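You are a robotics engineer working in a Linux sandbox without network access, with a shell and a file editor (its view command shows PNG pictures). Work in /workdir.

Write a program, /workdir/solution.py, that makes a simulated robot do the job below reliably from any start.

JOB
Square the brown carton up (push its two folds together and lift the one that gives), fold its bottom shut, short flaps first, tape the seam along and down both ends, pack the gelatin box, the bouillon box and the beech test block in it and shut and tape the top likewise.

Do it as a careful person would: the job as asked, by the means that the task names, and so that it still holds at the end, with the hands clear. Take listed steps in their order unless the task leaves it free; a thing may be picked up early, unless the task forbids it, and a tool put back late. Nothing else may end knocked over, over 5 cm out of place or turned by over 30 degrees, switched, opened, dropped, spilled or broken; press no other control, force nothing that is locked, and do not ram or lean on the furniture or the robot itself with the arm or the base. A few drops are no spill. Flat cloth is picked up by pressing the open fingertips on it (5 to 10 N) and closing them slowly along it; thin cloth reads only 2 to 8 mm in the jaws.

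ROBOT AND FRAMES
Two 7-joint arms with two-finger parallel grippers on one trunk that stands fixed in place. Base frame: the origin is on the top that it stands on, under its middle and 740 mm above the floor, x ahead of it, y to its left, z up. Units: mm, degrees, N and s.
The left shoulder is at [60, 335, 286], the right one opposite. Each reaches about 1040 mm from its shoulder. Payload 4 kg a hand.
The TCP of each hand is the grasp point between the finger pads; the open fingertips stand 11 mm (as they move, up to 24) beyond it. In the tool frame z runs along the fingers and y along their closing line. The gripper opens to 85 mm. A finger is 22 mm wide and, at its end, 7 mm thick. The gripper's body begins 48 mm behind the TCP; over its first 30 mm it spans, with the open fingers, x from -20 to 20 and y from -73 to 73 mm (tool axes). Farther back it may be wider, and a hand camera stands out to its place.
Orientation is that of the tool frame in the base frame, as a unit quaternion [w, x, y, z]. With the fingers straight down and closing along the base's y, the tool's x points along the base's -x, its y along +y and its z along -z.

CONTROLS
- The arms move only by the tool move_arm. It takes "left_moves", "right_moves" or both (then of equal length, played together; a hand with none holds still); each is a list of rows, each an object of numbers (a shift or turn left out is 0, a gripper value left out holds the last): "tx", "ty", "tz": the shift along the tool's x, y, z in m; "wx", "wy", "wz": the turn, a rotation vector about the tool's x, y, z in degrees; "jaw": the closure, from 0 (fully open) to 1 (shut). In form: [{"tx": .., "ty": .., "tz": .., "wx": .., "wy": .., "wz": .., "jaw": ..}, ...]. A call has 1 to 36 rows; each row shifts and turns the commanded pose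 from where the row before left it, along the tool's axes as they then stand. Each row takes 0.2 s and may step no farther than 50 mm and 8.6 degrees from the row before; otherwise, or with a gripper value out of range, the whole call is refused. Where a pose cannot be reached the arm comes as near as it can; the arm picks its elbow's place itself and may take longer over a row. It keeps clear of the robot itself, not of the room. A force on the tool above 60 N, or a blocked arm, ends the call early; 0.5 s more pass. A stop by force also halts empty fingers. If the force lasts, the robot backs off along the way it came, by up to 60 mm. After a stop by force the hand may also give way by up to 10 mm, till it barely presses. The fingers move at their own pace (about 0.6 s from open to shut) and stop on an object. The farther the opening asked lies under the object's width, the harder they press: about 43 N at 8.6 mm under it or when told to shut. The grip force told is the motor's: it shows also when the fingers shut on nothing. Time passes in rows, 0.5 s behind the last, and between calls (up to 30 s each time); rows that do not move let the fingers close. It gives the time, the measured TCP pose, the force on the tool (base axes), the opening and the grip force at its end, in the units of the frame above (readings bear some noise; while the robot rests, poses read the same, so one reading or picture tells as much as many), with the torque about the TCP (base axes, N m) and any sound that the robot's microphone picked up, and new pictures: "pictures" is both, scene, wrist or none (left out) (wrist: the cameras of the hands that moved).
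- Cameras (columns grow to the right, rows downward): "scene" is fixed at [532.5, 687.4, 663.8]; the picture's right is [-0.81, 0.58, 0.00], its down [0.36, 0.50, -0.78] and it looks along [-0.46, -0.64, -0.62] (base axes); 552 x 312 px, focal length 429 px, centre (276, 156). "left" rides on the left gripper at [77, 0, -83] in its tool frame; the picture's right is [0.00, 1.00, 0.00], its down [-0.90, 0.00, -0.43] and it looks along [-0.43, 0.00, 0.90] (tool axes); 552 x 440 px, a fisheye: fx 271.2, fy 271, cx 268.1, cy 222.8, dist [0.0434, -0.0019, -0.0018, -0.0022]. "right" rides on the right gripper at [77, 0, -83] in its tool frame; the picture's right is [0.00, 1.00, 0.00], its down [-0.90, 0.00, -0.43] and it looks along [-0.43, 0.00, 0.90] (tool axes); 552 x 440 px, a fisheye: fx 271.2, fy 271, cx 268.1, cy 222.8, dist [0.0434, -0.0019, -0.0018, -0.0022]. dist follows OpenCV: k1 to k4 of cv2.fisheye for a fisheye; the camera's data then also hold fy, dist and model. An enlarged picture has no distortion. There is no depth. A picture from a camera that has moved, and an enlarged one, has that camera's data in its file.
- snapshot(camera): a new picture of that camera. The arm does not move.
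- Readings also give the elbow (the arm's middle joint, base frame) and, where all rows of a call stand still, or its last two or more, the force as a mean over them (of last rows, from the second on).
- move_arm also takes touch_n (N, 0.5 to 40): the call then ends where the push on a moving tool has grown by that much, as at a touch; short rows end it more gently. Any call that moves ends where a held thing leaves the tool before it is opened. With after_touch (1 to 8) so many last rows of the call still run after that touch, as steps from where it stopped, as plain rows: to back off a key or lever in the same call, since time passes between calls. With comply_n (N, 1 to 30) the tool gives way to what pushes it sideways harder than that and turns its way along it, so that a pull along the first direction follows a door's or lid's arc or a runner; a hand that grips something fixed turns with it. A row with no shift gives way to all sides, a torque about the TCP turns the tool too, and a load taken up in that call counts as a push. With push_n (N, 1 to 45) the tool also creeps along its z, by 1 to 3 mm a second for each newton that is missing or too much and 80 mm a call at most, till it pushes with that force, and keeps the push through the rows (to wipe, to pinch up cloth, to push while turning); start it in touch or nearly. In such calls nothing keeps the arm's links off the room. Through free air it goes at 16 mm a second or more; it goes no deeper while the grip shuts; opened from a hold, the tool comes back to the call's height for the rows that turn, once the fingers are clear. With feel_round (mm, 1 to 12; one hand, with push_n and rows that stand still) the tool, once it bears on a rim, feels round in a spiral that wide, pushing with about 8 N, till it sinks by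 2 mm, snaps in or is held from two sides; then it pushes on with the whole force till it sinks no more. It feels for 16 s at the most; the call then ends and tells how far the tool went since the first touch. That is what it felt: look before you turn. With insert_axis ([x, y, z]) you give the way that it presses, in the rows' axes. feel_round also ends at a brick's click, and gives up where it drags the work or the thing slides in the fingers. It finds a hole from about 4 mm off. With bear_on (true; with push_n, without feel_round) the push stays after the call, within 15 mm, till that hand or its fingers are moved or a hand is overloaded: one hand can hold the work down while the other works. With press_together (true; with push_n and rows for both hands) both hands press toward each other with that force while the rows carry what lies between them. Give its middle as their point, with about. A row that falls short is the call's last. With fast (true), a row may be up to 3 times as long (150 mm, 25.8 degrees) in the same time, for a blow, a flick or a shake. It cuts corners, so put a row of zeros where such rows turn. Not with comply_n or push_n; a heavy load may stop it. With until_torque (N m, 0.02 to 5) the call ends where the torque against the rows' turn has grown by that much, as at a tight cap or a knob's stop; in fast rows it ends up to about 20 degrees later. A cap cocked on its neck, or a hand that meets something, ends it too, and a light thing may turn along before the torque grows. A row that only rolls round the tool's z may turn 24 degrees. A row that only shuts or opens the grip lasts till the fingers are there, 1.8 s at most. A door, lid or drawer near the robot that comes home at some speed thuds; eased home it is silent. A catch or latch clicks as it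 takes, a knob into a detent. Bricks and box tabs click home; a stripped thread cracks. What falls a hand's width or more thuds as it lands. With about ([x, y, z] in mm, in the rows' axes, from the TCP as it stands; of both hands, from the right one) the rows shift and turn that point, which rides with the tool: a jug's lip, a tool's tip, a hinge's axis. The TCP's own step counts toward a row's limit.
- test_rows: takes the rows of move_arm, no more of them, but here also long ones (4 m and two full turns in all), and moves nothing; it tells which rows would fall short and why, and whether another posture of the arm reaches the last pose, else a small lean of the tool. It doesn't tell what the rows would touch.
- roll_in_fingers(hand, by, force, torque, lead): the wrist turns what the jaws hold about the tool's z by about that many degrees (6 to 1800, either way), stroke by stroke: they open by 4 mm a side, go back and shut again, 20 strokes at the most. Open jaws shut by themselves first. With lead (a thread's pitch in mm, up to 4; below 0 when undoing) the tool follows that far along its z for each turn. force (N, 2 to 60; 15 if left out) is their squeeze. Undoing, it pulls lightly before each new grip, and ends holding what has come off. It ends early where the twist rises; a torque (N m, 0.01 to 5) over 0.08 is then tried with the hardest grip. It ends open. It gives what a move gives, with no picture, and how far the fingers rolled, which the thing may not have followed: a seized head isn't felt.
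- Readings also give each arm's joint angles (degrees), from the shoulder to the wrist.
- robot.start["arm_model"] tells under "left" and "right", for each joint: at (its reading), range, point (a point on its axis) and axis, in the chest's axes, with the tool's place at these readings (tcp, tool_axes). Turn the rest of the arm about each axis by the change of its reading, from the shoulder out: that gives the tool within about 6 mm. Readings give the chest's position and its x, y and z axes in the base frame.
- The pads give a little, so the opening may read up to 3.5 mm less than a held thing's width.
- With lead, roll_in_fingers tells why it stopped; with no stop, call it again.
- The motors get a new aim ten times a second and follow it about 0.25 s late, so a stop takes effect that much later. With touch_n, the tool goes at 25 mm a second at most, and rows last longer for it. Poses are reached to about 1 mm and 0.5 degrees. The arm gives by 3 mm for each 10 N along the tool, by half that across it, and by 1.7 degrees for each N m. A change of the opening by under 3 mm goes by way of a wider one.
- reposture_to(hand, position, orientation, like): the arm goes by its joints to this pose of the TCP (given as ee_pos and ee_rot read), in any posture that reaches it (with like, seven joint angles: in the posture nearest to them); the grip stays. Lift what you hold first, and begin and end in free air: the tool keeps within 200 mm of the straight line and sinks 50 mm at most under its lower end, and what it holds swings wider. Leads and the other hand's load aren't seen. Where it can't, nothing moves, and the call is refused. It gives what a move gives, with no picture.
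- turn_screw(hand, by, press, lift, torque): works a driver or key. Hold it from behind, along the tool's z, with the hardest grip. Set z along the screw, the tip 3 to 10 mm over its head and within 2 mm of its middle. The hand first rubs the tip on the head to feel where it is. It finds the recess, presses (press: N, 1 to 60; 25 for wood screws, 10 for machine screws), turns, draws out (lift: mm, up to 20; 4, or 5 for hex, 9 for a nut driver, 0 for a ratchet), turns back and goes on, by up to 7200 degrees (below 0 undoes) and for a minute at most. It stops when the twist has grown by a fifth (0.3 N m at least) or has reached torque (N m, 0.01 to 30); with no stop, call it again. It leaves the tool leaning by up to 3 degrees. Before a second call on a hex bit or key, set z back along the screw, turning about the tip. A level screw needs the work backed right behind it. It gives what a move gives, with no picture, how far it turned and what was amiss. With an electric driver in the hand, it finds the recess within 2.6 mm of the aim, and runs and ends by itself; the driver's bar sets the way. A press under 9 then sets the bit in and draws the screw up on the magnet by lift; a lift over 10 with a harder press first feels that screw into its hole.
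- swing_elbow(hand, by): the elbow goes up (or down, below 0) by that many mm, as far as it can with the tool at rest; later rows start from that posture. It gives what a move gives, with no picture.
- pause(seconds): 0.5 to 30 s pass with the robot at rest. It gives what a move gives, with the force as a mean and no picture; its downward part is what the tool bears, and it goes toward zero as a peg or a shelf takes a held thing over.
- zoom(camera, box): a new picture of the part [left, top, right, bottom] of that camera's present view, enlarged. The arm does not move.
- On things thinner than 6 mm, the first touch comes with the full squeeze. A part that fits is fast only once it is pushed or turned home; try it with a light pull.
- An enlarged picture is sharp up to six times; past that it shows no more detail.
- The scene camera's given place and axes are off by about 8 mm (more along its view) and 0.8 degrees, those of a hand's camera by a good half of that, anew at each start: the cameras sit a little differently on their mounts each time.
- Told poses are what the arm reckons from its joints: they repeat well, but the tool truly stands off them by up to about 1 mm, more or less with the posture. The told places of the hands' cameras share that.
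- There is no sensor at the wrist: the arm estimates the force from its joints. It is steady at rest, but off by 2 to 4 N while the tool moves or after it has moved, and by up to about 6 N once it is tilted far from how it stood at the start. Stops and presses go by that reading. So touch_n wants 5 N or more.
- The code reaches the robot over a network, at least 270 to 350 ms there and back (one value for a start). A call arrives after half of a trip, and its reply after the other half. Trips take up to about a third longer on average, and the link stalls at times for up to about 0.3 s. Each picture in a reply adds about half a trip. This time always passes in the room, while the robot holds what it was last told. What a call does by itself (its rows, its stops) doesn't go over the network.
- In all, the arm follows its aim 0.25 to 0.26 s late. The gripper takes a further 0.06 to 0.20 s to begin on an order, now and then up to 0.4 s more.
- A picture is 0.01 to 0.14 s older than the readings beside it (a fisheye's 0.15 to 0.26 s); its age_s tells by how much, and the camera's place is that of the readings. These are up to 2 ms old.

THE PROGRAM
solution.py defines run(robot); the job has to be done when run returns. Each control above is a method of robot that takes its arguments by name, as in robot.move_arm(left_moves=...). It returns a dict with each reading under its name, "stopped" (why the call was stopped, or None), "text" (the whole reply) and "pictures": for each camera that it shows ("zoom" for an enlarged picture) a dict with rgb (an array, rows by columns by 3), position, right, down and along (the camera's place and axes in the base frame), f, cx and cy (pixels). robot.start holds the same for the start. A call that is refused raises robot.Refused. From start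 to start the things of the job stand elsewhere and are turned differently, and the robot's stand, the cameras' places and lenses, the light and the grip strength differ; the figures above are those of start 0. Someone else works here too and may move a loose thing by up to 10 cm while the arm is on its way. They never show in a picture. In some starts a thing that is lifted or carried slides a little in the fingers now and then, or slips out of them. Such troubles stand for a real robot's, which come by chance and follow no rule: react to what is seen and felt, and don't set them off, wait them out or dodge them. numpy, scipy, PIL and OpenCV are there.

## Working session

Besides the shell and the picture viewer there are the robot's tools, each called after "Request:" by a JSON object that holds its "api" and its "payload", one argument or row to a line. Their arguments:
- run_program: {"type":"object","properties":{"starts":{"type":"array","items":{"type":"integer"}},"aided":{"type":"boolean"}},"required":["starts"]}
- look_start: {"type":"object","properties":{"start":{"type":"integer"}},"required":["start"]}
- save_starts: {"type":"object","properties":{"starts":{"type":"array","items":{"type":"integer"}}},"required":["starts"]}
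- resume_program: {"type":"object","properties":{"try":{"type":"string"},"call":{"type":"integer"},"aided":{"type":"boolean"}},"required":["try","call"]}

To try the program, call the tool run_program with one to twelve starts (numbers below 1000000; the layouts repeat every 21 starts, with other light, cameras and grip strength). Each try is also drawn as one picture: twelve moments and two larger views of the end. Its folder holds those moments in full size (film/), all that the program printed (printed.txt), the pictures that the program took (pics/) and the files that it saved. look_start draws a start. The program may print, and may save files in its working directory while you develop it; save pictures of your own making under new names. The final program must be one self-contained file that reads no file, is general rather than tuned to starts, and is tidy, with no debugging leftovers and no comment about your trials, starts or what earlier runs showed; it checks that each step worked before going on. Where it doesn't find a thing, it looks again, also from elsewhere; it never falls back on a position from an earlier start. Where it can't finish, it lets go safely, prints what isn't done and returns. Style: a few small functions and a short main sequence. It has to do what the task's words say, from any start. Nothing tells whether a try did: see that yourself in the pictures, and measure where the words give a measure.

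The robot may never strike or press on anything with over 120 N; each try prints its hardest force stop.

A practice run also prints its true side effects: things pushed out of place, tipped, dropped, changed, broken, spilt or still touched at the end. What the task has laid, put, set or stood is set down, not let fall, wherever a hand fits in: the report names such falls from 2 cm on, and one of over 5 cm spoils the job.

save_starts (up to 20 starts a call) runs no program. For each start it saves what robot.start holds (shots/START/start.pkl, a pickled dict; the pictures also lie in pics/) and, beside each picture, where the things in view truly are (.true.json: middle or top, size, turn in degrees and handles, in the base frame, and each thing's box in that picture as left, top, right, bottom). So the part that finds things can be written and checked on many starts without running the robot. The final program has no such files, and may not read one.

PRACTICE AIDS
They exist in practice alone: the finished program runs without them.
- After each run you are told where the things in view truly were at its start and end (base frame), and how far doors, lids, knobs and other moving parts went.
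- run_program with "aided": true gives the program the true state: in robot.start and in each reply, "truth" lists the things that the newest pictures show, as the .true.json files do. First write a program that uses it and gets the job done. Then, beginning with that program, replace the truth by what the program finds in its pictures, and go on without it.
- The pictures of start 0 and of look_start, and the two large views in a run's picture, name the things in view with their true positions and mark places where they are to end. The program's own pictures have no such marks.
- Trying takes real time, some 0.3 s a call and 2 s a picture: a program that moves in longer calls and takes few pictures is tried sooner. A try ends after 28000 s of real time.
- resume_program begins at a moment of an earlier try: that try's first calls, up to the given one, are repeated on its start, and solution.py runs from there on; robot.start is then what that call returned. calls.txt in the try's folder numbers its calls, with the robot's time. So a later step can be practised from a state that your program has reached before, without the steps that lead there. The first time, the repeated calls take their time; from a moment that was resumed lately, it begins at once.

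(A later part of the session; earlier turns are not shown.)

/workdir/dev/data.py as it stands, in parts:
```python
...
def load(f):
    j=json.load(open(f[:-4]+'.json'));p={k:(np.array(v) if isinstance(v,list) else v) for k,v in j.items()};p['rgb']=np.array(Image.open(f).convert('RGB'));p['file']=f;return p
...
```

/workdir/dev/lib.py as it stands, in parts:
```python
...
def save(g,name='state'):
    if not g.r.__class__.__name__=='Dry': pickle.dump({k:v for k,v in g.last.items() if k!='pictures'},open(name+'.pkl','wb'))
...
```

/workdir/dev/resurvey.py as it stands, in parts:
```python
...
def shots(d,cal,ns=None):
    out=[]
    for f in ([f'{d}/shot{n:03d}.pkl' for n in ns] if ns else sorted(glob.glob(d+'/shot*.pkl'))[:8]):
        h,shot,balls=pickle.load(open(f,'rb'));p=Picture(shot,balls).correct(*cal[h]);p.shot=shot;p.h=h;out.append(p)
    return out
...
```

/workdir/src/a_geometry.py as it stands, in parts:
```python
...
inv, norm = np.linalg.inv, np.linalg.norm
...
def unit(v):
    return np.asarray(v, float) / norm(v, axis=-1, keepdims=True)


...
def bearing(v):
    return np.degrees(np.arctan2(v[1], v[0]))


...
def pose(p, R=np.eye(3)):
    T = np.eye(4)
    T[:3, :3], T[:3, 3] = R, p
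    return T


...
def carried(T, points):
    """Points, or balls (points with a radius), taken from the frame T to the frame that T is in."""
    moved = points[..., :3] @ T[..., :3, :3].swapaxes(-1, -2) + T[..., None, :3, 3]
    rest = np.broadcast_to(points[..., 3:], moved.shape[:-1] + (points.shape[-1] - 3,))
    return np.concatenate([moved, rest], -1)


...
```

```bash
cd /workdir; cat src/f_job.py
```

```text
# ---------------------------------------------------------------- picking and placing

def from_above(T, height=110):
    return [shifted(T, height * Z), T]


def first(options, what):
    for option in options:
        return option
    raise Failed(f"no arm can reach {what}")


def pick_up(scene, thing, h, grip, width):
    arms = scene.arms
    arms.set_opening([h], 85)
    paths = scene.approach(thing, lambda: {h: from_above(thing.pose @ grip)})
    arms.move(paths, step=20, opening=min(85, width + 32))
    arms.set_opening([h], 0)
    if abs(arms.opening(h) - width) > 5:
        arms.set_opening([h], min(85, width + 32))
        raise Failed(f"the fingers missed the {thing.name}")
    arms.held[h] = thing, grip
    arms.shift([h], 110 * Z, step=20)


def put_down(scene, h, goal, height=110):
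    arms = scene.arms
    thing, grip = arms.held[h]
    arms.reach({h: from_above(goal @ grip, height)})
    arms.move({h: shifted(goal @ grip, 20 * Z)}, step=20)
    arms.move({h: shifted(goal @ grip, -6 * Z)}, step=3, touch_n=7)
    thing.pose = goal
    del arms.held[h]
    arms.set_opening([h], arms.opening(h) + 8)
    arms.shift([h], height * Z, step=20)


def item_grips(arms, item, T, leans, depth):
    """The hands and grips with which the item can be taken where it lies at T."""
    for lean, h, out in itertools.product(leans, HANDS[::1 if T[1, 3] > 0 else -1], (X, -X)):
        grip = pose((item.size[2] + 20 - depth) * Z, leaning(out, lean))
        if arms.can(h, from_above(T @ grip)):
            yield h, grip


def flat_place(scene):
    return lying_at(215, 0, np.copysign(90, scene.carton.pose[1, 0]))


def work_zone(scene):
    """Boxes round the parts of the bench that the carton and the hands will sweep."""
    reach = np.array([245, 315])[::SIDE[scene.gun_hand]]
    zone = [spanning(pose(scene.site[:3, 3]), [-150, -reach[0], 0], [140, reach[1], 0])]
    if scene.carton.stance == "lying":
        zone += [(between(scene.carton.pose, flat_place(scene), share), scene.carton.bounds()[1] + 10)
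                 for share in np.linspace(0, 1, 5)]
    return zone


def parking_places(scene, item):
    spots = GRID[::3, ::3][scene.open_bench[::3, ::3]]
    taken = [within(spots, box, 48) for box in work_zone(scene)]
    taken += [within(spots, thing.box(), 70) for thing in scene.arms.things if thing is not item]
    spots = [p for p in spots[within(spots, scene.bench, -50) & ~np.any(taken, 0)]
             if ball_gap(ball := np.r_[p + 20 * Z, 70][None], TRUNK) > 0
             and all(box_gap(ball, *box) > 0 for box in scene.arms.furniture)]
    for p in sorted(spots, key=lambda p: norm(p - item.pose[:3, 3]))[:60]:
        yield from (lying_at(*p[:2], yaw) for yaw in (0, 90, 180, 270))


def set_aside(scene, item):
    """Takes an item out of the carton's way."""
    arms = scene.arms
    if any(within(carried(item.pose, item.shape), box).any() for box in work_zone(scene)):
        arms.rest(*HANDS)
        h, grip, goal = first(((h, grip, goal) for h, grip in item_grips(arms, item, item.pose, (0, 20, -20, 35), 20)
                               for goal in parking_places(scene, item) if arms.can(h, from_above(goal @ grip), 25)
                               and any(item_grips(arms, item, goal, [0], 14))), f"a free place for the {item.name}")
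        pick_up(scene, item, h, grip, item.size[1])
        put_down(scene, h, goal)
        scene.find(item, [scene.picture(h)])


def pack(scene, item):
    """Puts an item in the carton, with the hand's camera over the carton's middle."""
    arms, carton = scene.arms, scene.carton
    arms.rest(*HANDS)
    h, grip = first(item_grips(arms, item, item.pose, (0, 10, -10), 14), f"the {item.name}")
    slot = shifted(item.slot, 7 * Z) @ lying_at(0, 0, 180 * (grip[0, 0] < 0))
    pick_up(scene, item, h, grip, item.size[1])
    scene.approach(carton, lambda: {h: from_above(carton.pose @ slot @ grip, 200)})
    put_down(scene, h, carton.pose @ slot, 200)
    arms.things.remove(item)


# ---------------------------------------------------------------- setting the carton up

def drag_into_place(scene):
    """Slides the flat carton under the fingertips to where both hands reach its folds."""
    arms, carton = scene.arms, scene.carton

    def way(grip):
        return from_above(carton.pose @ grip, 170) + [between(carton.pose, flat_place(scene), k / 4) @ grip for k in (1, 2, 3, 4)]

    for _ in range(3):
        if np.all(np.less(apart(carton.pose, flat_place(scene)), (14, 4))):
            return
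        arms.rest(*HANDS)
        arms.set_opening(HANDS, 85)
        grips = [pose([x, 0, 20.5], leaning(out, 0)) for x in (0, -60, 60) for out in (X, -X, Y, -Y)]
        h, grip = first(((h, grip) for grip in grips for h in HANDS if arms.can(h, way(grip))), "the flat carton")
        path = scene.approach(carton, lambda: {h: way(grip)})[h]
        arms.move({h: shifted(path[1], 12 * Z)})
        arms.move({h: path[1]}, step=4)
        arms.move({h: path[2:]}, step=10, angle=3)
        arms.shift([h], 100 * Z)
        carton.pose = flat_place(scene)
        scene.look_at_carton()
    raise Failed("the flat carton does not follow the fingers")


def against(point, out, lean, depth, forward):
    """Shut fingers whose flank touches point from the side out, depth above their tips, the wrist tipped ahead."""
    ahead = unit(X - out * out[0])
    R = leaning(out, lean)
    R = axes(R[:, 2] * cos(forward) - ahead * sin(forward), R[:, 0])
    return pose(point - R @ [-11, 0, 22 - depth], R)


def square_up(scene):
    """Pushes the folds together, lifts the one that gives and takes it past upright, as it springs back."""
    arms, carton = scene.arms, scene.carton
    if carton.form[0] > 70:
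        return
    lifter, stopper = HANDS[::1 if carton.pose[1, 0] > 0 else -1]

    def low_fold():
        return carried(carton.pose, -(LENGTH + WIDTH * cos(carton.form[0])) / 2 * X[None])[0], carton.pose[:3, 0]

    def stop(a, push=0):
        fold, e = low_fold()
        late = max(0, a - 50)
        return against(fold + (push - BOARD * sin(a)) * e + (5 + late / 5) * Z, -e, 0.7 * late, 0, 32 + late / 4)

    def lift(a, push=0, weight=0):
        fold, e = low_fold()
        fold = fold + (LENGTH + BOARD * sin(a) - push) * e + (WIDTH - weight) * (cos(a) * e + sin(a) * Z)
        lean, depth = np.interp(a, [0, 40, 60, 92], [0, 10, 10, -42]), np.interp(a, [2, 20, 45], [0.4, 8, 14])
        return against(fold + BOARD * (1 - cos(a)) * Z, e, lean, depth, np.interp(a, [60, 135], [32, 18]))

    def plan():
        a = carton.form[0] if carton.form[0] > 15 else 2
        return {stopper: from_above(stop(a, -15), 90) + [stop(55), stop(88), *[shifted(stop(88, -130), 40 * Z)] * 2],
                lifter: from_above(lift(a, -15), 90) + [lift(55), lift(88), lift(88), lift(135)]}

    arms.set_opening(HANDS, 0)
    arms.move({h: path[:2] for h, path in scene.approach(carton, plan).items()}, step=20)
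    if carton.form[0] <= 15:
        arms.move({stopper: stop(2, 12), lifter: lift(2, 14)}, step=3)
        arms.move({lifter: [lift(10, 13), lift(20, 11)]}, step=3)
    angles = np.linspace(max(20, carton.form[0]), 88, 16)
    pushes, weights = np.interp(angles, [20, 55], [3, 0]), np.interp(angles, [65, 88], [0, 5])
    arms.move({stopper: list(map(stop, angles, pushes)), lifter: list(map(lift, angles, pushes, weights))}, step=12)
    arms.shift([stopper], 40 * Z - 130 * carton.pose[:3, 0])
    arms.move({lifter: [lift(a, 0, 5) for a in np.r_[88:133:12j, 125:100:4j]] + [lift(90, 0, -2), lift(75, 0, -15)]})
    arms.shift([lifter], 50 * Z)
    carton.pose = carton.pose @ pose(WIDTH / 2 * (cos(80) - cos(carton.form[0])) * X)
    carton.form = np.array([80.0, 0, 0])
    scene.look_at_carton()
    if carton.form[0] <= 70:
        raise Failed("the carton does not stay open")


def roll_over(scene, grasp, half, start, end, goal, stance):
    """Holds the carton between both hands at grasp, rolls it about the line between them and sets it down at goal.

    start and end tell where the hands' cameras point: 0 is ahead, 90 up and 180 back.
    """
    arms, carton = scene.arms, scene.carton

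    def hand(h, angle, gap):
        out, camera, lean = SIDE[h] * Y, X * cos(angle) + Z * sin(angle), 15 * cos(angle)
        R = axes(-out * cos(lean) - camera * sin(lean), camera)
        return pose(out * (half + gap + 11 * abs(sin(lean))) - 22.5 * R[:, 2], R)

    def plan():
        point, yaw = carried(carton.pose, grasp[None])[0], (bearing(carton.pose[:3, 0]) + 45) % 90 - 45
        frame = pose(point, turn(Z, yaw))
        corners = carried(inv(frame) @ carton.pose, carton.solids(carton.form).reshape(-1, 3))
        paths = {h: [frame @ hand(h, start, gap) for gap in (45, 10, -8)] for h in HANDS}
        for share in np.linspace(0, 1, abs(end - start) // 6):
            low = (corners @ turn(Y, (start - end) * share).T).min(0)
            x, y, _ = point + (goal - point) * share
            x = max(x + 55 * sin(180 * share ** 0.8), 92 - low[0])
            frame = pose([x, y, 12 - low[2]], turn(Z, yaw * (1 - share)))
            for h in HANDS:
                paths[h].append(frame @ hand(h, start + (end - start) * share, -8))
        return paths

    arms.set_opening(HANDS, 25)
    paths = scene.approach(carton, plan)
    arms.move({h: path[:2] for h, path in paths.items()})
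    arms.move({h: path[2] for h, path in paths.items()}, step=4)
    if (arms.give("left") - arms.give("right"))[1] < 6:
        raise Failed("the hands do not feel the carton between them")
    arms.move({h: path[3:] for h, path in paths.items()}, step=12)
    arms.shift(HANDS, -16 * Z, step=3, touch_n=7)
    arms.move({h: shifted(arms.aim[h], 55 * SIDE[h] * Y) for h in HANDS}, step=6)
    centre = turn(Y, start - end) @ (carton.box()[0][:3, 3] - carried(carton.pose, grasp[None])[0]) + goal
    carton.pose = lying_at(*centre[:2], 90 * round(bearing(carton.pose[:3, 0]) / 90))
    carton.stance, carton.form = stance, np.array([90.0, 0, 0])
    scene.look_at_carton()


def stand_on_its_top(scene):
    angles, x = ((0, 90), 222) if scene.carton.pose[0, 1] < 0 else ((90, 0), 250)
    roll_over(scene, np.array([0, 22, 102]), LENGTH / 2 + BOARD, *angles, x * X, "inverted")


def turn_upright(scene):
    half = LENGTH / 2 if abs(scene.site[1, 0]) > 0.5 else WIDTH / 2
    roll_over(scene, 98 * Z, half + BOARD, 180, 0, scene.site[:3, 3], "upright")


def turn_for_taping(scene):
    """Takes the standing carton by a long flap and slides it round till its seam runs as the site does."""
    arms, carton = scene.arms, scene.carton

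    def way(grip):
        return from_above(carton.pose @ grip, 70) + [
            shifted(between(carton.pose, scene.site, k / 10), 3 * (k < 10) * Z) @ grip for k in range(1, 11)]

    for _ in range(3):
        if apart(carton.pose, scene.site)[1] > 110:
            carton.pose = carton.pose @ lying_at(0, 0, 180)
        if np.all(np.less(apart(carton.pose, scene.site), (12, 5))):
            return
        h = OTHER[scene.gun_hand]
        arms.rest(scene.gun_hand)
        arms.set_opening([h], 45)
        grips = [pose([0, y, carton.rim + 63], leaning(out, 0)) for y in (-77, 77) for out in (X, -X)]
        grip = first((grip for grip in grips if arms.can(h, way(grip))), "the carton's flap")
        path = scene.approach(carton, lambda: {h: way(grip)})[h]
        arms.move({h: path[:2]}, step=20)
        arms.set_opening([h], 0)
        arms.move({h: path[2:]}, step=15, angle=5)
        arms.set_opening([h], 45)
        arms.shift([h], 70 * Z)
        carton.pose = scene.site
        scene.look_at_carton()
    raise Failed("the carton does not turn with the hand")


# ---------------------------------------------------------------- flaps and tape

def on_flaps(scene, kind, angles, inside=False):
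    """Paths on which the fingertips of the two hands follow a pair of flaps through these angles."""
    carton, paths = scene.carton, {}
    axis, half, drop, radius, lean, thick = {"short": (X, LENGTH / 2, BOARD, 55, 12, 4),
                                             "long": (Y, WIDTH / 2, 0, 50, 20, 1)}[kind]
    toward_gun_hand = np.sign((carton.pose[:3, :3] @ axis) @ [1, SIDE[scene.gun_hand], 0])
    for h, out in ((OTHER[scene.gun_hand], -toward_gun_hand * axis), (scene.gun_hand, toward_gun_hand * axis)):
        paths[h] = []
        for a in angles:
            along, normal = Z * cos(a) - out * sin(a), out * cos(a) + Z * sin(a)
            R = leaning(out, np.interp(a, [-30, 25, 100, 150], [0, lean, lean, 0]))
            point = half * out + (carton.rim - drop) * Z + radius * along + (0 if inside else thick) * normal
            paths[h].append(carton.pose @ touching(point, R, normal if inside else -normal))
    return paths


def bend_flaps(scene, kind, start, end, back):
    """Bends a pair of flaps from start to end and follows them back. Returns False if they jam on the way."""
    arms, inside = scene.arms, end < start

    def sweep(a, b):
        return on_flaps(scene, kind, np.linspace(a, b, int(abs(b - a) / 8) + 2), inside)

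    arms.set_opening(HANDS, 25 if kind == "short" else 42)
    paths = scene.approach(scene.carton, lambda: {
        h: from_above(shifted(path[0], (0 if inside else 25) * path[0][:3, 0] * [1, 1, 0]), 70) + path
        for h, path in sweep(start, end).items()})
    arms.move({h: path[:2] for h, path in paths.items()}, step=20)
    free = arms.move({h: path[2:] for h, path in paths.items()}, touch_n=18)
    if free:
        arms.move(sweep(end, back))
    arms.move({h: shifted(arms.aim[h], (scene.carton.rim + 130 - arms.aim[h][2, 3]) * Z) for h in HANDS}, step=20)
    return free


def spread_long_flaps(scene):
    if not bend_flaps(scene, "long", scene.carton.form[2] + 20, -80, -30):
        raise Failed("the long flaps do not bend outward")
    scene.carton.form[2] = -40
    scene.look_at_carton()


def fold_flaps(scene):
    """Overbends the short flaps so that they stay level, then creases the long ones over them."""
    carton = scene.carton
    bend_flaps(scene, "short", min(carton.form[1], 60) - 5, 168, 85)
    carton.form[1] = 90
    if not bend_flaps(scene, "long", carton.form[2] - 12, 91, 30):
        raise Failed("the long flaps jam on the short ones")
    carton.form[2] = 45
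    scene.look_at_carton()


class Taping:
    """Poses and moves of the hand with the tape gun. Places are the roller's, from the middle of the seam."""

    END = LENGTH / 2 + BOARD + Gun.ROLLER_RADIUS
    DOWN, PUSH = -52, 8

    def __init__(self, scene, grip):
        self.arms, self.h, self.carton = scene.arms, scene.gun_hand, scene.carton
        self.hold, self.offset = inv(Gun.ROLLER) @ grip, np.zeros(3)

    def seam(self):
        return self.carton.pose @ pose((self.carton.rim + 2.5) * Z + self.offset)

    def tool(self, x, z, tilt, force=0 * Z):
        """The aim at which the roller presses with that force, as the arm gives."""
        roller = self.seam() @ pose([x, 0, z], axes(Y, Z * sin(tilt) - X * cos(tilt)))
        T, force = roller @ self.hold, self.carton.pose[:3, :3] @ force
        lever = roller[:3, 3] - T[:3, 3]
        return shifted(T, 0.45 * force + 3e-5 * np.cross(np.cross(lever, force), lever))

    def outline(self):
        return [self.tool(*place) for place in (
            (-self.END - 14, 50, -22), (-self.END - 14, self.DOWN, -22), (-self.END, 12, -22), (-5, 12, -22),
            (0, 12, -22), (self.END, 12, 15), (self.END, self.DOWN, 15), (self.END, self.DOWN, -8), (self.END + 40, 20, 0))]

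    def press(self, x, z, tilt, normal):
        """Rolls to a place, and corrects the carton's place by where the roller bears on it."""
        for _ in range(5):
            self.arms.move({self.h: self.tool(x, z, tilt, -self.PUSH * normal)}, step=5, angle=3)
            miss = normal @ ((inv(self.seam()) @ self.arms.at(self.h) @ inv(self.hold))[:3, 3] - [x, 0, z])
            self.offset += miss * normal
            if abs(miss) < 1.5 + 2 * abs(normal[0]):
                return
        raise Failed("the roller does not bear on the carton")

    def start(self):
        """Up the first end and along the first half of the seam."""
        arms, h, top = self.arms, self.h, Gun.ROLLER_RADIUS
        arms.move({h: self.outline()[:2]}, step=15)
        for z in (self.DOWN, -4):
            self.press(-self.END, z, -22, -X)
        arms.move({h: [self.tool(-113, 6, -22), self.tool(-110, top - 1, -22)]}, step=3)
        for x in (-100, -55, -5):
            self.press(x, top, -22, Z)

    def finish(self):
        """Along the second half of the seam and down the other end, where tipping the gun back cuts the tape."""
        arms, h, top = self.arms, self.h, Gun.ROLLER_RADIUS
        for x, tilt in ((30, -18), (70, -2), (105, 15)):
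            self.press(x, top, tilt, Z)
        corner = [self.tool(self.END - top + 15 * sin(a), 14 * cos(a), 15) for a in (0, 30, 60, 90)]
        arms.move({h: corner + [self.tool(self.END + 2, -8, 15)]}, step=4)
        for z in (-10, self.DOWN):
            self.press(self.END, z, 15, X)
        for tilt in range(8, -17, -6):
            if "snap" not in arms.heard:
                blade = max(0, 13.8 * cos(tilt) - 24 * sin(tilt) - top)
                arms.move({h: self.tool(self.END + blade, self.DOWN, tilt, -self.PUSH * X)}, angle=3)
        arms.shift([h], 45 * self.carton.pose[:3, 0], step=8)
        arms.shift([h], 100 * Z)


def holding(carton, x, y, height):
    """A hand whose fingertips press on the long flaps, leaning away from the tape gun."""
    return carton.pose @ touching(np.array([x, y, carton.rim + 2.5 + height]), leaning(heading(-43), 39), -Z)


def tape_seam(scene):
    """One hand holds the long flaps shut while the other draws the tape over them and down both ends."""
    arms, carton, gun = scene.arms, scene.carton, scene.gun
    h, holder = scene.gun_hand, OTHER[scene.gun_hand]
    arms.rest(holder)
    grips = [pose([x, 0, 31], leaning(X, -lean)) for lean, x in ((45, 28), (45, 8), (52, -10), (58, -24), (68, -24), (25, 28))]
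    grip = first((grip for grip in grips if arms.can(h, from_above(gun.pose @ grip))
                  and arms.can(h, Taping(scene, grip).outline())), "the tape gun")
    pick_up(scene, gun, h, grip, 22)
    arms.set_opening([holder], 85)
    taping = Taping(scene, grip)
    holds = [(62, 0, 110)] + 3 * [(62, 0, -16)] + 5 * [(15, -55, -7)]
    paths = scene.approach(carton, lambda: {h: taping.outline(), holder: [holding(carton, *hold) for hold in holds]})
    arms.move({holder: holding(carton, 62, 0, 45)})
    arms.move({holder: paths[holder][1]}, step=5)
    if not 2 < arms.give(holder)[2] < 11:
        raise Failed("the long flaps do not lie shut under the fingers")
    arms.heard = ""
    taping.start()
    arms.shift([holder], 40 * Z, step=6)
    arms.move({holder: [holding(carton, 50, -58, 35), holding(carton, 15, -55, 12)]}, step=15, opening=17)
    arms.move({holder: paths[holder][-1]}, step=4)
    taping.finish()
    arms.move({holder: holding(carton, 15, -60, 60)}, step=10)
    arms.rest(holder)
    put_down(scene, h, gun.pose)
    carton.form[2] = 90
    scene.look_at_carton()


# ---------------------------------------------------------------- the job

def steps(scene):
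    yield "find the things", Scene.survey
    for item in scene.items:
        yield f"move the {item.name} out of the way", partial(set_aside, item=item)
    yield "bring the carton within reach", drag_into_place
    yield "square the carton up", square_up
    yield "stand it bottom up", stand_on_its_top
    yield "turn it for taping", turn_for_taping
    yield "fold the bottom shut", fold_flaps
    yield "tape the bottom", tape_seam
    yield "turn the carton over", turn_upright
    yield "open the top wide", spread_long_flaps
    for item in scene.items:
        yield f"pack the {item.name}", partial(pack, item=item)
    yield "fold the top shut", fold_flaps
    yield "tape the top", tape_seam
```

```bash
cd /workdir; cat src/z_dev.py; cat dev/mk.sh dev/config.py dev/dry2.py dev/resurvey.py dev/ed.py dev/sheet.py
```

```text
# ---- development wrapper (never part of the final file)
import pickle, time, glob, traceback
np.set_printoptions(precision=1, suppress=True, linewidth=190)
exec(open('/workdir/dev/config.py').read())
class Spy:
    def __init__(s, robot):
        s.r, s.start, s.n, s.truth, s.fresh, s.Refused = robot, robot.start, 0, {}, set(), robot.Refused
        s.dry = robot.__class__.__name__ == 'Dry'
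        s.log = open('/tmp/log.txt' if s.dry else 'log.txt', 'w', buffering=1)
    def say(s, *a): print(*a, file=s.log)
    def move_arm(s, **kw):
        s.n += 1; r = s.r.move_arm(**kw)
        extra = [l[:90] for l in r['text'].split('\n') if l and not l.startswith(('left_', 'right_', 'chest', 'clock', 'pictures')) and 'joints allow' not in l]
        s.say(f"  #{s.n} t={r['clock']:.0f}", *[f"{h[0]}{np.array(r[h+'_ee_pos'])} F{np.round(r[h+'_ft_force']).astype(int)} w={r[h+'_grip_width']}" for h in HANDS if h + '_moves' in kw], *extra)
        return r
    def reposture_to(s, **kw):
        s.n += 1; r = s.r.reposture_to(**kw); h = kw['hand']; q = np.array(r[h + '_joint angles'])
        s.say(f"  #{s.n} t={r['clock']:.0f} hop {h[0]}{np.round(r[h+'_ee_pos']).astype(int)} q={q.round().astype(int)} off={np.abs(q-kw['like']).max():.0f}", r['stopped'] or '')
        return r
    def snapshot(s, camera):
        s.n += 1; r = s.r.snapshot(camera=camera)
        for t in r.get('truth') or []: s.truth[t['name'].replace('brown carton', 'c').strip()] = dict(t, n=s.n)
        return r
def true_state(spy, thing, since):
    t = {k: v for k, v in spy.truth.items() if v['n'] >= since}
    if isinstance(thing, Item) and thing.name in t:
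        v = t[thing.name]; yaw = v['yaw'] + 90 * (thing.size[0] < thing.size[1])
        if thing.pose is not None: yaw += 180 * (heading(yaw) @ thing.pose[:3, 0] < 0)
        return lying_at(*v['centre'][:2], yaw), thing.form
    if isinstance(thing, Gun) and 'red tape gun' in t:
        v = t['red tape gun']; return lying_at(*v['centre'][:2], v['yaw']) @ pose([-89.2, -18.4, 0]), thing.form
    if isinstance(thing, Carton) and 'c' in t:
        A = spy.truth; v = t['c']; c = np.array(v['centre'], float)
        walls = sorted([(A[k]['n'], 180 - A[k]['now'] if 'back' in k else A[k]['now']) for k in A if k.endswith('wall')])
        a = walls[-1][1] if walls else thing.form[0]
        if thing.stance == 'lying': return lying_at(*c[:2], v['yaw']) @ pose(75 * cos(a) * X), np.array([a, 0, 0])
        end = 'top' if thing.stance == 'upright' else 'bottom'; sg = 1 if end == 'top' else -1
        flaps = [np.mean([A[k]['now'] for k in (f'c {w} {end} flap' for w in ws) if k in t] or [thing.form[i + 1]]) for i, ws in enumerate((('left', 'right'), ('front', 'back')))]
        T = lying_at(*c[:2], v['yaw']); sg = np.sign((inv(T) @ thing.pose)[1, 3])
        T = T @ pose([75 * cos(a), sg * (75 * sin(a) + 2), 0])
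        return T @ lying_at(0, 0, 180 * (T[:3, 0] @ thing.pose[:3, 0] < 0)), np.array([a if sg > 0 else 180 - a, *flaps])
class DevScene(Scene):
    def picture(s, h):
        if s.robot.dry: return None
        shot = s.robot.snapshot(camera=h)['pictures'][h]; balls = np.vstack([TRUNK, *map(s.arms.balls, HANDS)])
        p = Picture(shot, balls).correct(*s.calibration[h]); p.n = s.robot.n
        pickle.dump((h, {k: v for k, v in shot.items()}, balls), open(f'shot{p.n:03d}.pkl', 'wb'))
        return p
    def recognise(s, thing, pictures):
        if s.robot.dry: return True
        before = thing.pose, thing.form.copy(); t0 = time.process_time()
        ok = Scene.recognise(s, thing, pictures); seen = thing.pose, thing.form
        if before[0] is not None: thing.pose, thing.form = before
        true = true_state(s.robot, thing, min(p.n for p in pictures)); thing.pose, thing.form = seen
        msg = f"see {thing.name} {[p.n for p in pictures]} ok={ok} q={np.round(s.quality,2).tolist()} {time.process_time()-t0:.1f}s"
        if ok: msg += f" at {thing.pose[:2,3]} {bearing(thing.pose[:3,0]):.1f} {thing.form}"
        if true and ok: D = inv(true[0]) @ thing.pose; msg += f" ERR {D[:2,3]} {bearing(D[:3,0]):.1f} true form {true[1]}"
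        s.robot.say(msg)
        s.cases.append(dict(name=thing.name, stance=getattr(thing, 'stance', None), before=before, true=true, shots=[p.n for p in pictures], step=s.step))
        if USE_TRUTH and true: thing.pose, thing.form = true; return True
        if USE_TRUTH and before[0] is not None: thing.pose, thing.form = before; return True
        return ok
def state_of(scene):
    a = scene.arms
    return dict(n=scene.robot.n, reply={k: v for k, v in a.reply.items() if k not in ('pictures', 'truth')}, aim=a.aim, furniture=a.furniture, truth=scene.robot.truth,
                things=[(t.pose, t.form, getattr(t, 'stance', None), t in a.things) for t in [scene.carton, scene.gun, *scene.items]],
                start={k: v for k, v in scene.robot.start.items() if k not in ('pictures', 'truth')},
                scene={k: getattr(scene, k) for k in ('calibration', 'bench', 'open_bench', 'site', 'gun_hand')})
def restore(spy, st):
    spy.start, spy.n, spy.truth = st['start'], st['n'], st['truth']; scene = DevScene(spy); a = scene.arms
    a.reply, a.aim, a.furniture = st['reply'], dict(st['aim']), st['furniture']; scene.__dict__.update(st['scene'])
    for t, (T, form, stance, there) in zip(list(a.things), st['things']):
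        t.pose, t.form = T, form
        if stance: t.stance = stance
        if not there: a.things.remove(t)
    return scene
def run(robot, resume=None, stop=None):
    resume, stop = resume or RESUME, stop or STOP
    spy = Spy(robot); k0 = 0; t0 = time.time()
    if resume:
        k0 = resume[1]; scene = restore(spy, pickle.load(open(glob.glob(f'/workdir/runs/{resume[0]}')[0] + f'/state{k0:02d}.pkl', 'rb')))
    else: scene = DevScene(spy)
    scene.cases = []
    for k, (name, step) in enumerate([*steps(scene), ('end', None)]):
        if k < k0: continue
        if not spy.dry: pickle.dump(state_of(scene), open(f'state{k:02d}.pkl', 'wb'))
        if k >= stop or not step: break
        scene.step = k; spy.say(f"STEP {k} {name}: call {spy.n} clock {scene.arms.reply['clock']:.0f} real {time.time()-t0:.0f}")
        try: (attempt(scene, step) if RETRY else step(scene))
        except Exception as e:
            spy.say(traceback.format_exc(limit=-4)); print('FAILED', k, name, repr(e)[:200]); break
        finally:
            if not spy.dry: pickle.dump(scene.cases, open('cases.pkl', 'wb'))
    print('reached', k, 'call', spy.n, 'clock', round(scene.arms.reply['clock']), 'real', round(time.time() - t0))
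#!/bin/bash
# mk.sh 'RESUME=..;STOP=..'  -> development build
cd /workdir; echo "RESUME=None; STOP=99; USE_TRUTH=True; RETRY=False; $1" > dev/config.py; cat src/*.py > solution.py; python3 -m py_compile solution.py
RESUME=None; STOP=99; USE_TRUTH=True; RETRY=False; 
"""python3 dev/dry2.py RUNGLOB STEP [STOP]  |  python3 dev/dry2.py survey START"""
import sys,glob,pickle
for f in sorted(glob.glob('/workdir/src/*.py')): exec(compile(open(f).read(),f,'exec'))
class Dry:
    class Refused(Exception): pass
    def __init__(s,start,reply):
        s.start=start;s.s=dict(reply,text='',stopped=None);s.ch={h:Chain(start['arm_model'][h],np.array(start['chest position'])) for h in HANDS}
    def set(s,h,q,T):
        *v,w=Rotation.from_matrix(T[:3,:3]).as_quat();s.s[h+'_joint angles']=list(q);s.s[h+'_ee_pos']=list(T[:3,3]);s.s[h+'_ee_rot']=[w,*v]
    def move_arm(s,**kw):
        s.s['text']=''
        for h in HANDS:
            rows=kw.get(h+'_moves')
            if not rows: continue
            w,*v=s.s[h+'_ee_rot'];T=pose(s.s[h+'_ee_pos'],Rotation.from_quat([*v,w]).as_matrix());q=np.array([s.s[h+'_joint angles']])
            for r in rows:
                T=T@pose([1000*r.get(k,0) for k in('tx','ty','tz')],Rotation.from_rotvec([r.get(k,0) for k in('wx','wy','wz')],degrees=True).as_matrix())
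                q,ok=s.ch[h].solve(T,q,30)
                if not ok[0]: s.s['text']=f'!!!! {h} SHORT'
                if 'jaw' in r:
                    s.s[h+'_grip_width']=round(85*(1-r['jaw']),1);f=sys._getframe()
                    while f:
                        if f.f_code.co_name=='pick_up' and r['jaw']==1: s.s[h+'_grip_width']=f.f_locals['width']
                        f=f.f_back
            s.set(h,q[0],T);n=len(rows)
        s.s['clock']+=0.2*n+0.8
        B=[s.ch[h].balls(np.array([s.s[h+'_joint angles']]),hand_balls(s.s[h+'_grip_width']))[0] for h in HANDS]
        g=min(ball_gap(*B),*[ball_gap(b[3:],TRUNK) for b in B])
        if g<10: s.s['text']+=f' !!!! gap {g:.0f}'
        return dict(s.s)
    def reposture_to(s,hand,position,orientation,like):
        s.s['clock']+=1.5+np.abs(np.array(like)-s.s[hand+'_joint angles']).max()/35
        w,*v=orientation;s.set(hand,like,pose(position,Rotation.from_quat([*v,w]).as_matrix()));return dict(s.s)
def give(s,h): return np.array([0,8*SIDE[h],6.])
Arms.give=give
def press(self,x,z,tilt,normal): self.arms.move({self.h:self.tool(x,z,tilt)},step=5,angle=3)
Taping.press=press
_reach=Arms.reach
def reach(s,paths):
    try: return _reach(s,paths)
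    except Failed:
      for h,path in paths.items():
        path=subdivided([path],40,10)[0]
        ch=s.chain[h];seeds=np.random.RandomState(1).uniform(ch.low,ch.high,(200,7))*0.8;runs=ch.follow(path,seeds)
        print('WHY',h,'runs',len(runs),'stretch',norm(np.array(path)[:,:3]@[0,0,-310,1]-ch.points[1],axis=1).round()[::max(1,len(path)//10)])
        if not len(runs): print('   prefix',[(k,len(ch.follow(path[:k],seeds))) for k in range(1,len(path)+1,max(1,len(path)//8))])
        else:
            res=[]
            for r in runs:
                B=ch.balls(r,s.body(h));res.append([ball_gap(B[:,3:],TRUNK).min(),ball_gap(B[:,3:],s.balls(OTHER[h])).min(),ball_gap(B[:,11:],B[:,:4]).min(),ball_gap(B[:,12:24],B[:,4:9]).min(),*[box_gap(B[:,1:],*b).min() for b in s.furniture],min(box_gap(B[:,1:12],*b).min() for b in s.obstacles()[len(s.furniture):]),(B[:,:12,2]-B[:,:12,3]).min()])
            print('   trunk other self self2 furn*5 things table',np.round(max(res,key=min)))
      raise
Arms.reach=reach
if __name__=='__main__':
  if sys.argv[1]=='survey':
    for k in sys.argv[2:]:
        st=pickle.load(open(f'/workdir/shots/{k}/start.pkl','rb'));spy=Spy(Dry(st,st));arms=Arms(spy);t0=time.time()
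        arms.furniture = [(pose(out * (reach + 1000)), np.array([1000, 1000, height])) for out, reach, height in
                          ((X, 610, 2000), (-X, 90, 2000), (Y, 700, 2000), (-Y, 700, 2000), (X, 380, 280))]
        arms.move({h: shifted(arms.aim[h], (400 - arms.aim[h][2, 3]) * Z) for h in HANDS})
        for h in sorted(HANDS, key=lambda h: SIDE[h] * arms.aim[h][1, 3]):
            arms.rest(OTHER[h])
            for T in survey_views(h): arms.reach(h,[T])
        print(k,spy.n,arms.reply['clock'],time.time()-t0)
  else:
    for d in sorted(glob.glob('/workdir/runs/'+sys.argv[1])):
        k=int(sys.argv[2]);st=pickle.load(open(d+f'/state{k:02d}.pkl','rb'));print(d,end=' ')
        run(Dry(st['start'],st['reply']),(d.split('/')[-1],k),int(sys.argv[3]) if len(sys.argv)>3 else 99)
        print(*[l[:170] for l in open('/tmp/log.txt') if '!!!!' in l][:4],end='')
import sys;sys.path.insert(0,'/workdir/dev')
from dry2 import *
from PIL import Image
def shots(d,cal,ns=None):
    out=[]
    for f in ([f'{d}/shot{n:03d}.pkl' for n in ns] if ns else sorted(glob.glob(d+'/shot*.pkl'))[:8]):
        h,shot,balls=pickle.load(open(f,'rb'));p=Picture(shot,balls).correct(*cal[h]);p.shot=shot;p.h=h;out.append(p)
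    return out
if __name__=='__main__':
  for d in sorted(glob.glob('/workdir/runs/'+sys.argv[1])):
    st=pickle.load(open(d+'/state01.pkl','rb'));sc=Scene(Spy(Dry(st['start'],st['reply'])));sc.take_stock(shots(d,st['scene']['calibration']))
    b=sc.bench;l=sc.arms.furniture[-1];D=inv(st['things'][0][0])@sc.carton.pose
    print(d[-8:],b[0][:2,3],round(bearing(b[0][:3,0]),1),b[1][:2],carried(l[0],l[1]*np.array([[-1,-1,-1],[1,-1,-1]]))[:,:2].ravel(),'carton',D[:2,3],round(bearing(D[:3,0]),1),sc.carton.form)
    if len(sys.argv)>2:
        st['furniture']=sc.arms.furniture;st['scene'].update(bench=sc.bench,open_bench=sc.open_bench,site=sc.site);pickle.dump(st,open(d+'/state01.pkl','wb'))
import glob
def sub(old,new,count=1):
    hits=[f for f in glob.glob('/workdir/src/*.py') if old in open(f).read()]
    assert len(hits)==1,(hits,old[:70])
    s=open(hits[0]).read();assert count==0 or s.count(old)==count,(s.count(old),old[:70]);open(hits[0],'w').write(s.replace(old,new))
def span(a,b,new):
    hits=[f for f in glob.glob('/workdir/src/[a-y]*.py') if a in open(f).read()]
    assert len(hits)==1,(hits,a[:70])
    s=open(hits[0]).read();assert s.count(a)==1,a;i=s.index(a);j=s.index(b,i) if b else len(s);open(hits[0],'w').write(s[:i]+new+s[j:])
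import sys,glob,os
from PIL import Image,ImageDraw
run=sorted(glob.glob('/workdir/runs/'+sys.argv[1]+'*'))[-1]
pat=sys.argv[2] if len(sys.argv)>2 else '*'
cols=int(sys.argv[3]) if len(sys.argv)>3 else 3
sl=eval('slice(%s)'%sys.argv[4]) if len(sys.argv)>4 else slice(None)
sc=float(sys.argv[5]) if len(sys.argv)>5 else 1
fs=[f for f in sorted(glob.glob(run+'/pics/'+pat+'.png')) if not os.path.basename(f).startswith('000')][sl]
ims=[Image.open(f).convert('RGB') for f in fs]
ims=[i.resize((int(i.width*sc),int(i.height*sc)),Image.LANCZOS) for i in ims]
W=max(i.width for i in ims)
rows=[ims[i:i+cols] for i in range(0,len(ims),cols)]
M=Image.new('RGB',(W*min(cols,len(ims)),sum(max(i.height for i in r) for r in rows)));y=0;k=0
for r in rows:
    for j,i in enumerate(r):
        M.paste(i,(j*W,y));ImageDraw.Draw(M).text((j*W+3,y+2),os.path.basename(fs[k])[:-4],fill=(255,255,0));k+=1
    y+=max(i.height for i in r)
M.save('/tmp/s.png');print(run,len(fs),M.size)
```

```bash
cd /workdir; ls runs | tail -12; ls runs/036_start3; cat runs/036_start3/log.txt | tail -12; python3 dev/dry2.py '036_start3' 1
```

```text
035_start3
035_start5
035_start6
035_start9
036_start0
036_start12
036_start14
036_start16
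036_start19
036_start2
036_start3
036_start9
calls.txt
cases.pkl
film
film.png
log.txt
pics
printed.txt
shot004.pkl
shot006.pkl
shot008.pkl
shot010.pkl
shot013.pkl
shot015.pkl
shot017.pkl
shot019.pkl
solution.py
state00.pkl
state01.pkl
  #7 t=21 hop r[ 254 -356  368] q=[ 67 -17  96 107 -15 100  65] off=4 
  #9 t=30 hop r[ 339 -149  380] q=[  9  21 -26  74  -1 108 -83] off=0 
  #11 t=37 hop r[ 350 -420  380] q=[ 69 -14  71  96  13  88 -44] off=4 
  #12 t=46 hop l[226 174 450] q=[144 -37  70  84   5 113 103] off=1 
  #14 t=50 hop l[206 160 398] q=[107   7  64  91  -1 110  51] off=1 
  #16 t=54 hop l[254 356 367] q=[ 67 -17  96 107 -15  99  64] off=4 
  #18 t=63 hop l[339 148 380] q=[ 10  21 -26  74  -1 108 -83] off=0 
see carton [4, 6, 8, 10, 13, 15, 17, 19] ok=True q=[0.53, 0.14] 1.6s at [-368.  -48.] -46.0 [32.   1.5 24. ] ERR [ 71.4 436.3] 179.0 true form [2. 0. 0.]
see tape gun [4, 6, 8, 10, 13, 15, 17, 19] ok=True q=[0.74, -0.09] 1.0s at [-246.9  502.1] -124.5 []
see gelatin box [4, 6, 8, 10, 13, 15, 17, 19] ok=True q=[0.88, 0.0] 1.0s at [280. -80.] -57.3 [] ERR [-0.5 -0.8] -0.3 true form []
see bouillon box [4, 6, 8, 10, 13, 15, 17, 19] ok=True q=[0.84, 0.0] 1.0s at [ 111.5 -178.5] -128.8 [] ERR [-0.6  1.5] 1.3 true form []
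see beech test block [4, 6, 8, 10, 13, 15, 17, 19] ok=True q=[0.83, 0.0] 1.0s at [322.  48.] -86.2 [] ERR [-0.9  1.1] -0.3 true form []
/workdir/runs/036_start3 WHY left runs 55 stretch [317. 310. 322. 315. 298. 280. 268. 252. 259. 278. 303.]
   trunk other self self2 furn*5 things table [113. 325.  86. 246. 528. 525. 536. 402. 325. 263.  39.]
WHY right runs 26 stretch [374. 342. 353. 348. 334. 320. 309. 295. 299. 315. 336.]
   trunk other self self2 furn*5 things table [  57.  326.   67.   74.  140. 1038.  -40.  -29.  249.  142.   39.]
FAILED 10 turn the carton over Failed('out of reach for the left and the right arm')
reached 10 call 191 clock 504 real 12
  #132 t=365 l[230.  -65.2 203.2] F[-2 -1 -1] w=42.0 r[ 230.  -110.8  203.2] F[-3 -1  0] w=42.0  !!!! gap -5
```

View /workdir/start0/pics/000_scene.png

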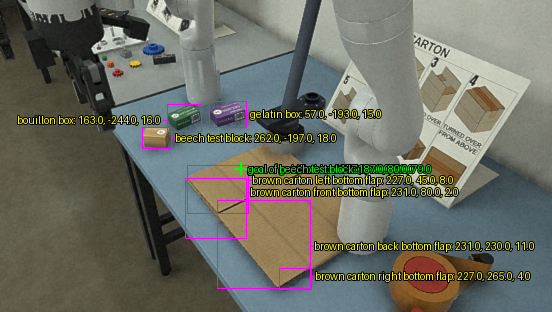

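```bash
cd /workdir; python3 dev/sheet.py 036_start3 '*' 3 'None' 0.8; python3 - <<'E'
import sys;sys.path.insert(0,'/workdir/dev')
from dry2 import *
for d in ('036_start3','036_start0','036_start2'):
    st=pickle.load(open(f'/workdir/runs/{d}/state01.pkl','rb'))
    print(d,st['scene']['bench'])
    for T,h in st['furniture']: print(T[:3,3],bearing(T[:3,0]).round(),h)
    for k,v in st['truth'].items():
        if not k.startswith('c ') : print(k,v.get('centre'),v.get('size'))
E
```

```text
/workdir/runs/036_start3 8 (1323, 1056)
036_start3 (array([[  -0.7,   -0.7,    0. , -133.9],
       [   0.7,   -0.7,    0. ,  106. ],
       [   0. ,    0. ,    1. ,    0. ],
       [   0. ,    0. ,    0. ,    1. ]]), array([596.3, 351.8,   0. ]))
[-971.4 -719.4 1000. ] 135.0 [2000.   824.1 1000. ]
[-1045.1  1030.6  1000. ] 135.0 [ 701.9 2000.  1000. ]
[  106.7 -1633.9   140. ] 135.0 [591.9 950.  140. ]
[ 847.5 -889.8   60. ] 135.0 [ 601.9 2000.    60. ]
[-359.8  -90.5   87.7] 135.0 [237.1 125.  155. ]
c [44.0, 157.0, 2.0] [220.0, 101.0, 4.0]
gelatin box [281.0, -80.0, 15.0] [85.0, 54.0, 30.0]
bouillon box [110.0, -178.0, 16.0] [75.0, 46.0, 32.0]
beech test block [321.0, 47.0, 18.0] [60.0, 40.0, 35.0]
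blue drive gear [543.0, -469.0, 12.0] [77.0, 77.0, 24.0]
036_start0 (array([[  0.,  -1.,   0., -24.],
       [  1.,   0.,   0., 176.],
       [  0.,   0.,   1.,   0.],
       [  0.,   0.,   0.,   1.]]), array([600., 352.,   0.]))
[-1200.   176.  1000.] 90.0 [2000.  824. 1000.]
[ -24. 1476. 1000.] 90.0 [ 700. 2000. 1000.]
[-1074. -1234.   140.] 90.0 [590. 950. 140.]
[  -24. -1224.    60.] 90.0 [ 600. 2000.   60.]
[-322.8  188.    87.7] 90.0 [236. 125. 155.]
c [142.0, 80.0, 2.0] [220.0, 101.0, 4.0]
gelatin box [57.0, -193.0, 15.0] [85.0, 54.0, 30.0]
bouillon box [163.0, -244.0, 16.0] [75.0, 46.0, 32.0]
beech test block [262.0, -197.0, 18.0] [60.0, 40.0, 35.0]
red tape gun [98.0, 501.0, 29.0] [307.0, 125.0, 58.0]
036_start2 (array([[  -0. ,   -1. ,    0. ,  275.7],
       [   1. ,   -0. ,    0. , -121.2],
       [   0. ,    0. ,    1. ,    0. ],
       [   0. ,    0. ,    0. ,    1. ]]), array([597.7, 352.5,   0. ]))
[1451.9 -104.2 1000. ] -89.0 [2000.   823.7 1000. ]
[  294.6 -1420.   1000. ] -89.0 [ 701.1 2000.  1000. ]
[1305.2 1302.7  140. ] -89.0 [591.1 950.  140. ]
[ 255.5 1277.5   60. ] -89.0 [ 601.1 2000.    60. ]
[587.9  -6.1  87.7] -89.0 [216.1 125.  155. ]
c [164.0, -35.0, 2.0] [220.0, 101.0, 4.0]
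gelatin box [317.0, 240.0, 15.0] [85.0, 54.0, 30.0]
bouillon box [62.0, 139.0, 16.0] [75.0, 46.0, 32.0]
beech test block [119.0, 230.0, 18.0] [60.0, 40.0, 35.0]
red tape gun [202.0, -494.0, 29.0] [307.0, 125.0, 58.0]
carton leaflet [514.0, -6.0, 133.0] [420.0, 193.0, 265.0]
```

View /tmp/s.png

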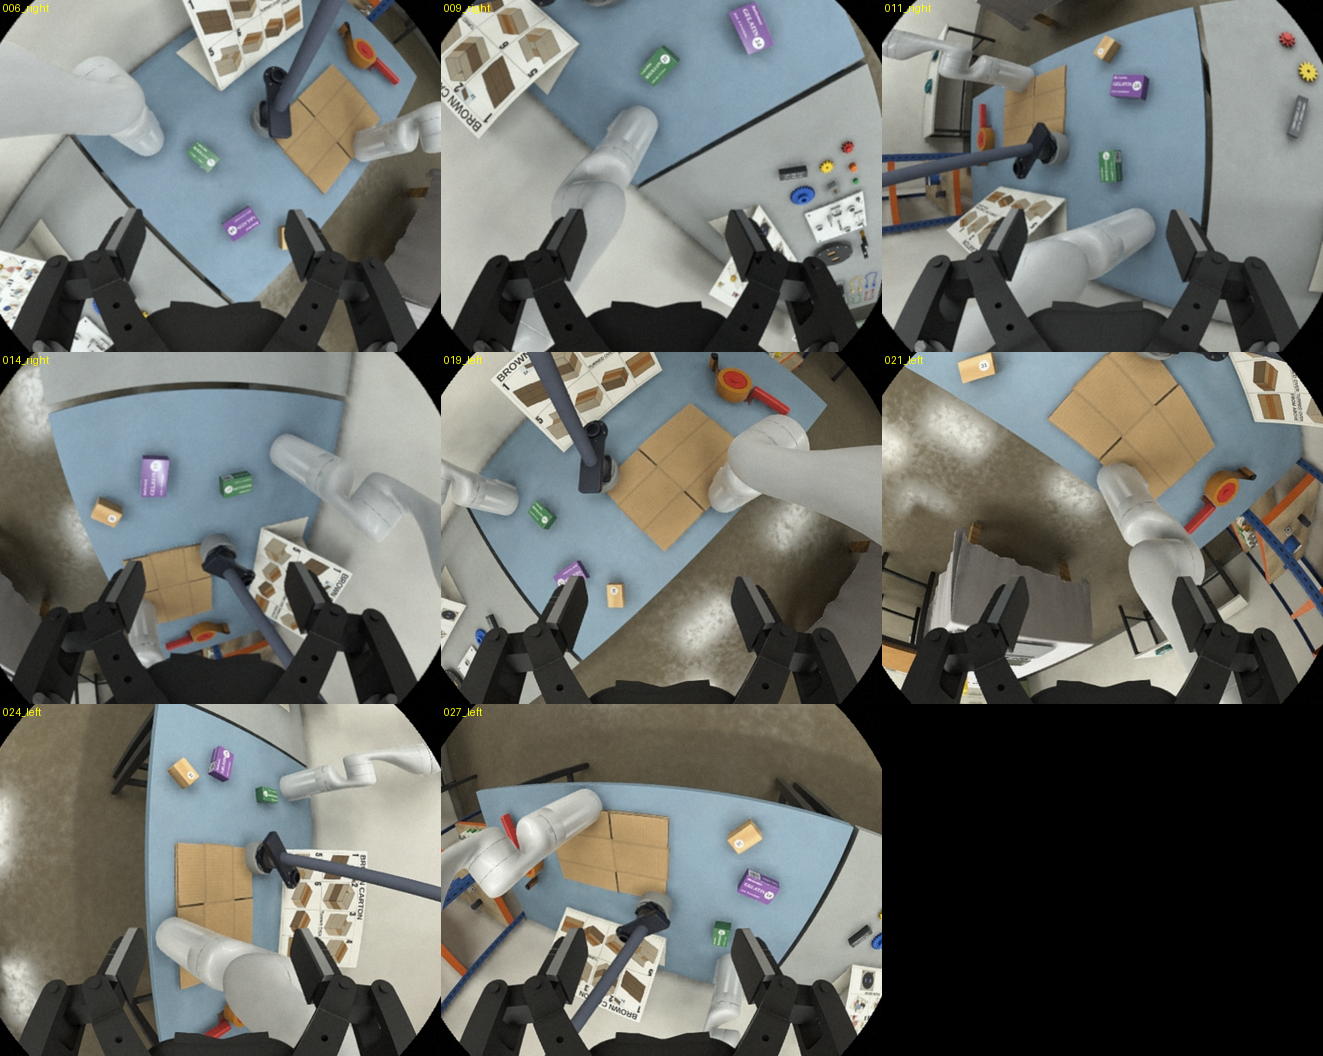

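```bash
cd /workdir; cat > /tmp/tv.py <<'E'
import sys;sys.path.insert(0,'/workdir/dev')
from resurvey import *
ims=[]
for name in sys.argv[1:]:
    d='/workdir/runs/'+name
    st=pickle.load(open(d+'/state01.pkl','rb'));ps=shots(d,st['scene']['calibration'])
    T=st['scene']['bench'][0]
    far=np.sign(T[:3,0]@T[:3,3])
    g=np.dstack([*np.mgrid[-400:400:2,400:1500:2][::-1],np.zeros((400,550))]).astype(float);g[...,0]*=-far
    G=carried(T,g)
    row=[]
    for p in ps:
        l=(G-p.pose[:3,3])@p.pose[:3,:3];th=np.arctan2(norm(l[...,:2],axis=2),l[...,2]);s=p.shot
        r=th*np.polyval([*s['dist'][::-1],1],th**2);uv=unit(l[...,:2])*r[...,None]*(s['f'],s['fy'])+(s['cx'],s['cy'])
        im=cv2.remap(s['rgb'],uv.astype(np.float32),None,cv2.INTER_LINEAR);im[th>1.1]=0
        row.append(im)
    row.sort(key=lambda im:-(im.sum(2)>0).sum());row=row[:3]
    for im in row:
        for k in range(0,550,50): im[::4,k]=(255,0,0)
        for k in range(0,400,50): im[k,::4]=(255,0,0)
    ims.append(np.hstack(row))
Image.fromarray(np.vstack(ims)).save('/tmp/s.png')
E
python3 /tmp/tv.py 036_start3 036_start12 036_start0
```

```text
(no output)
```

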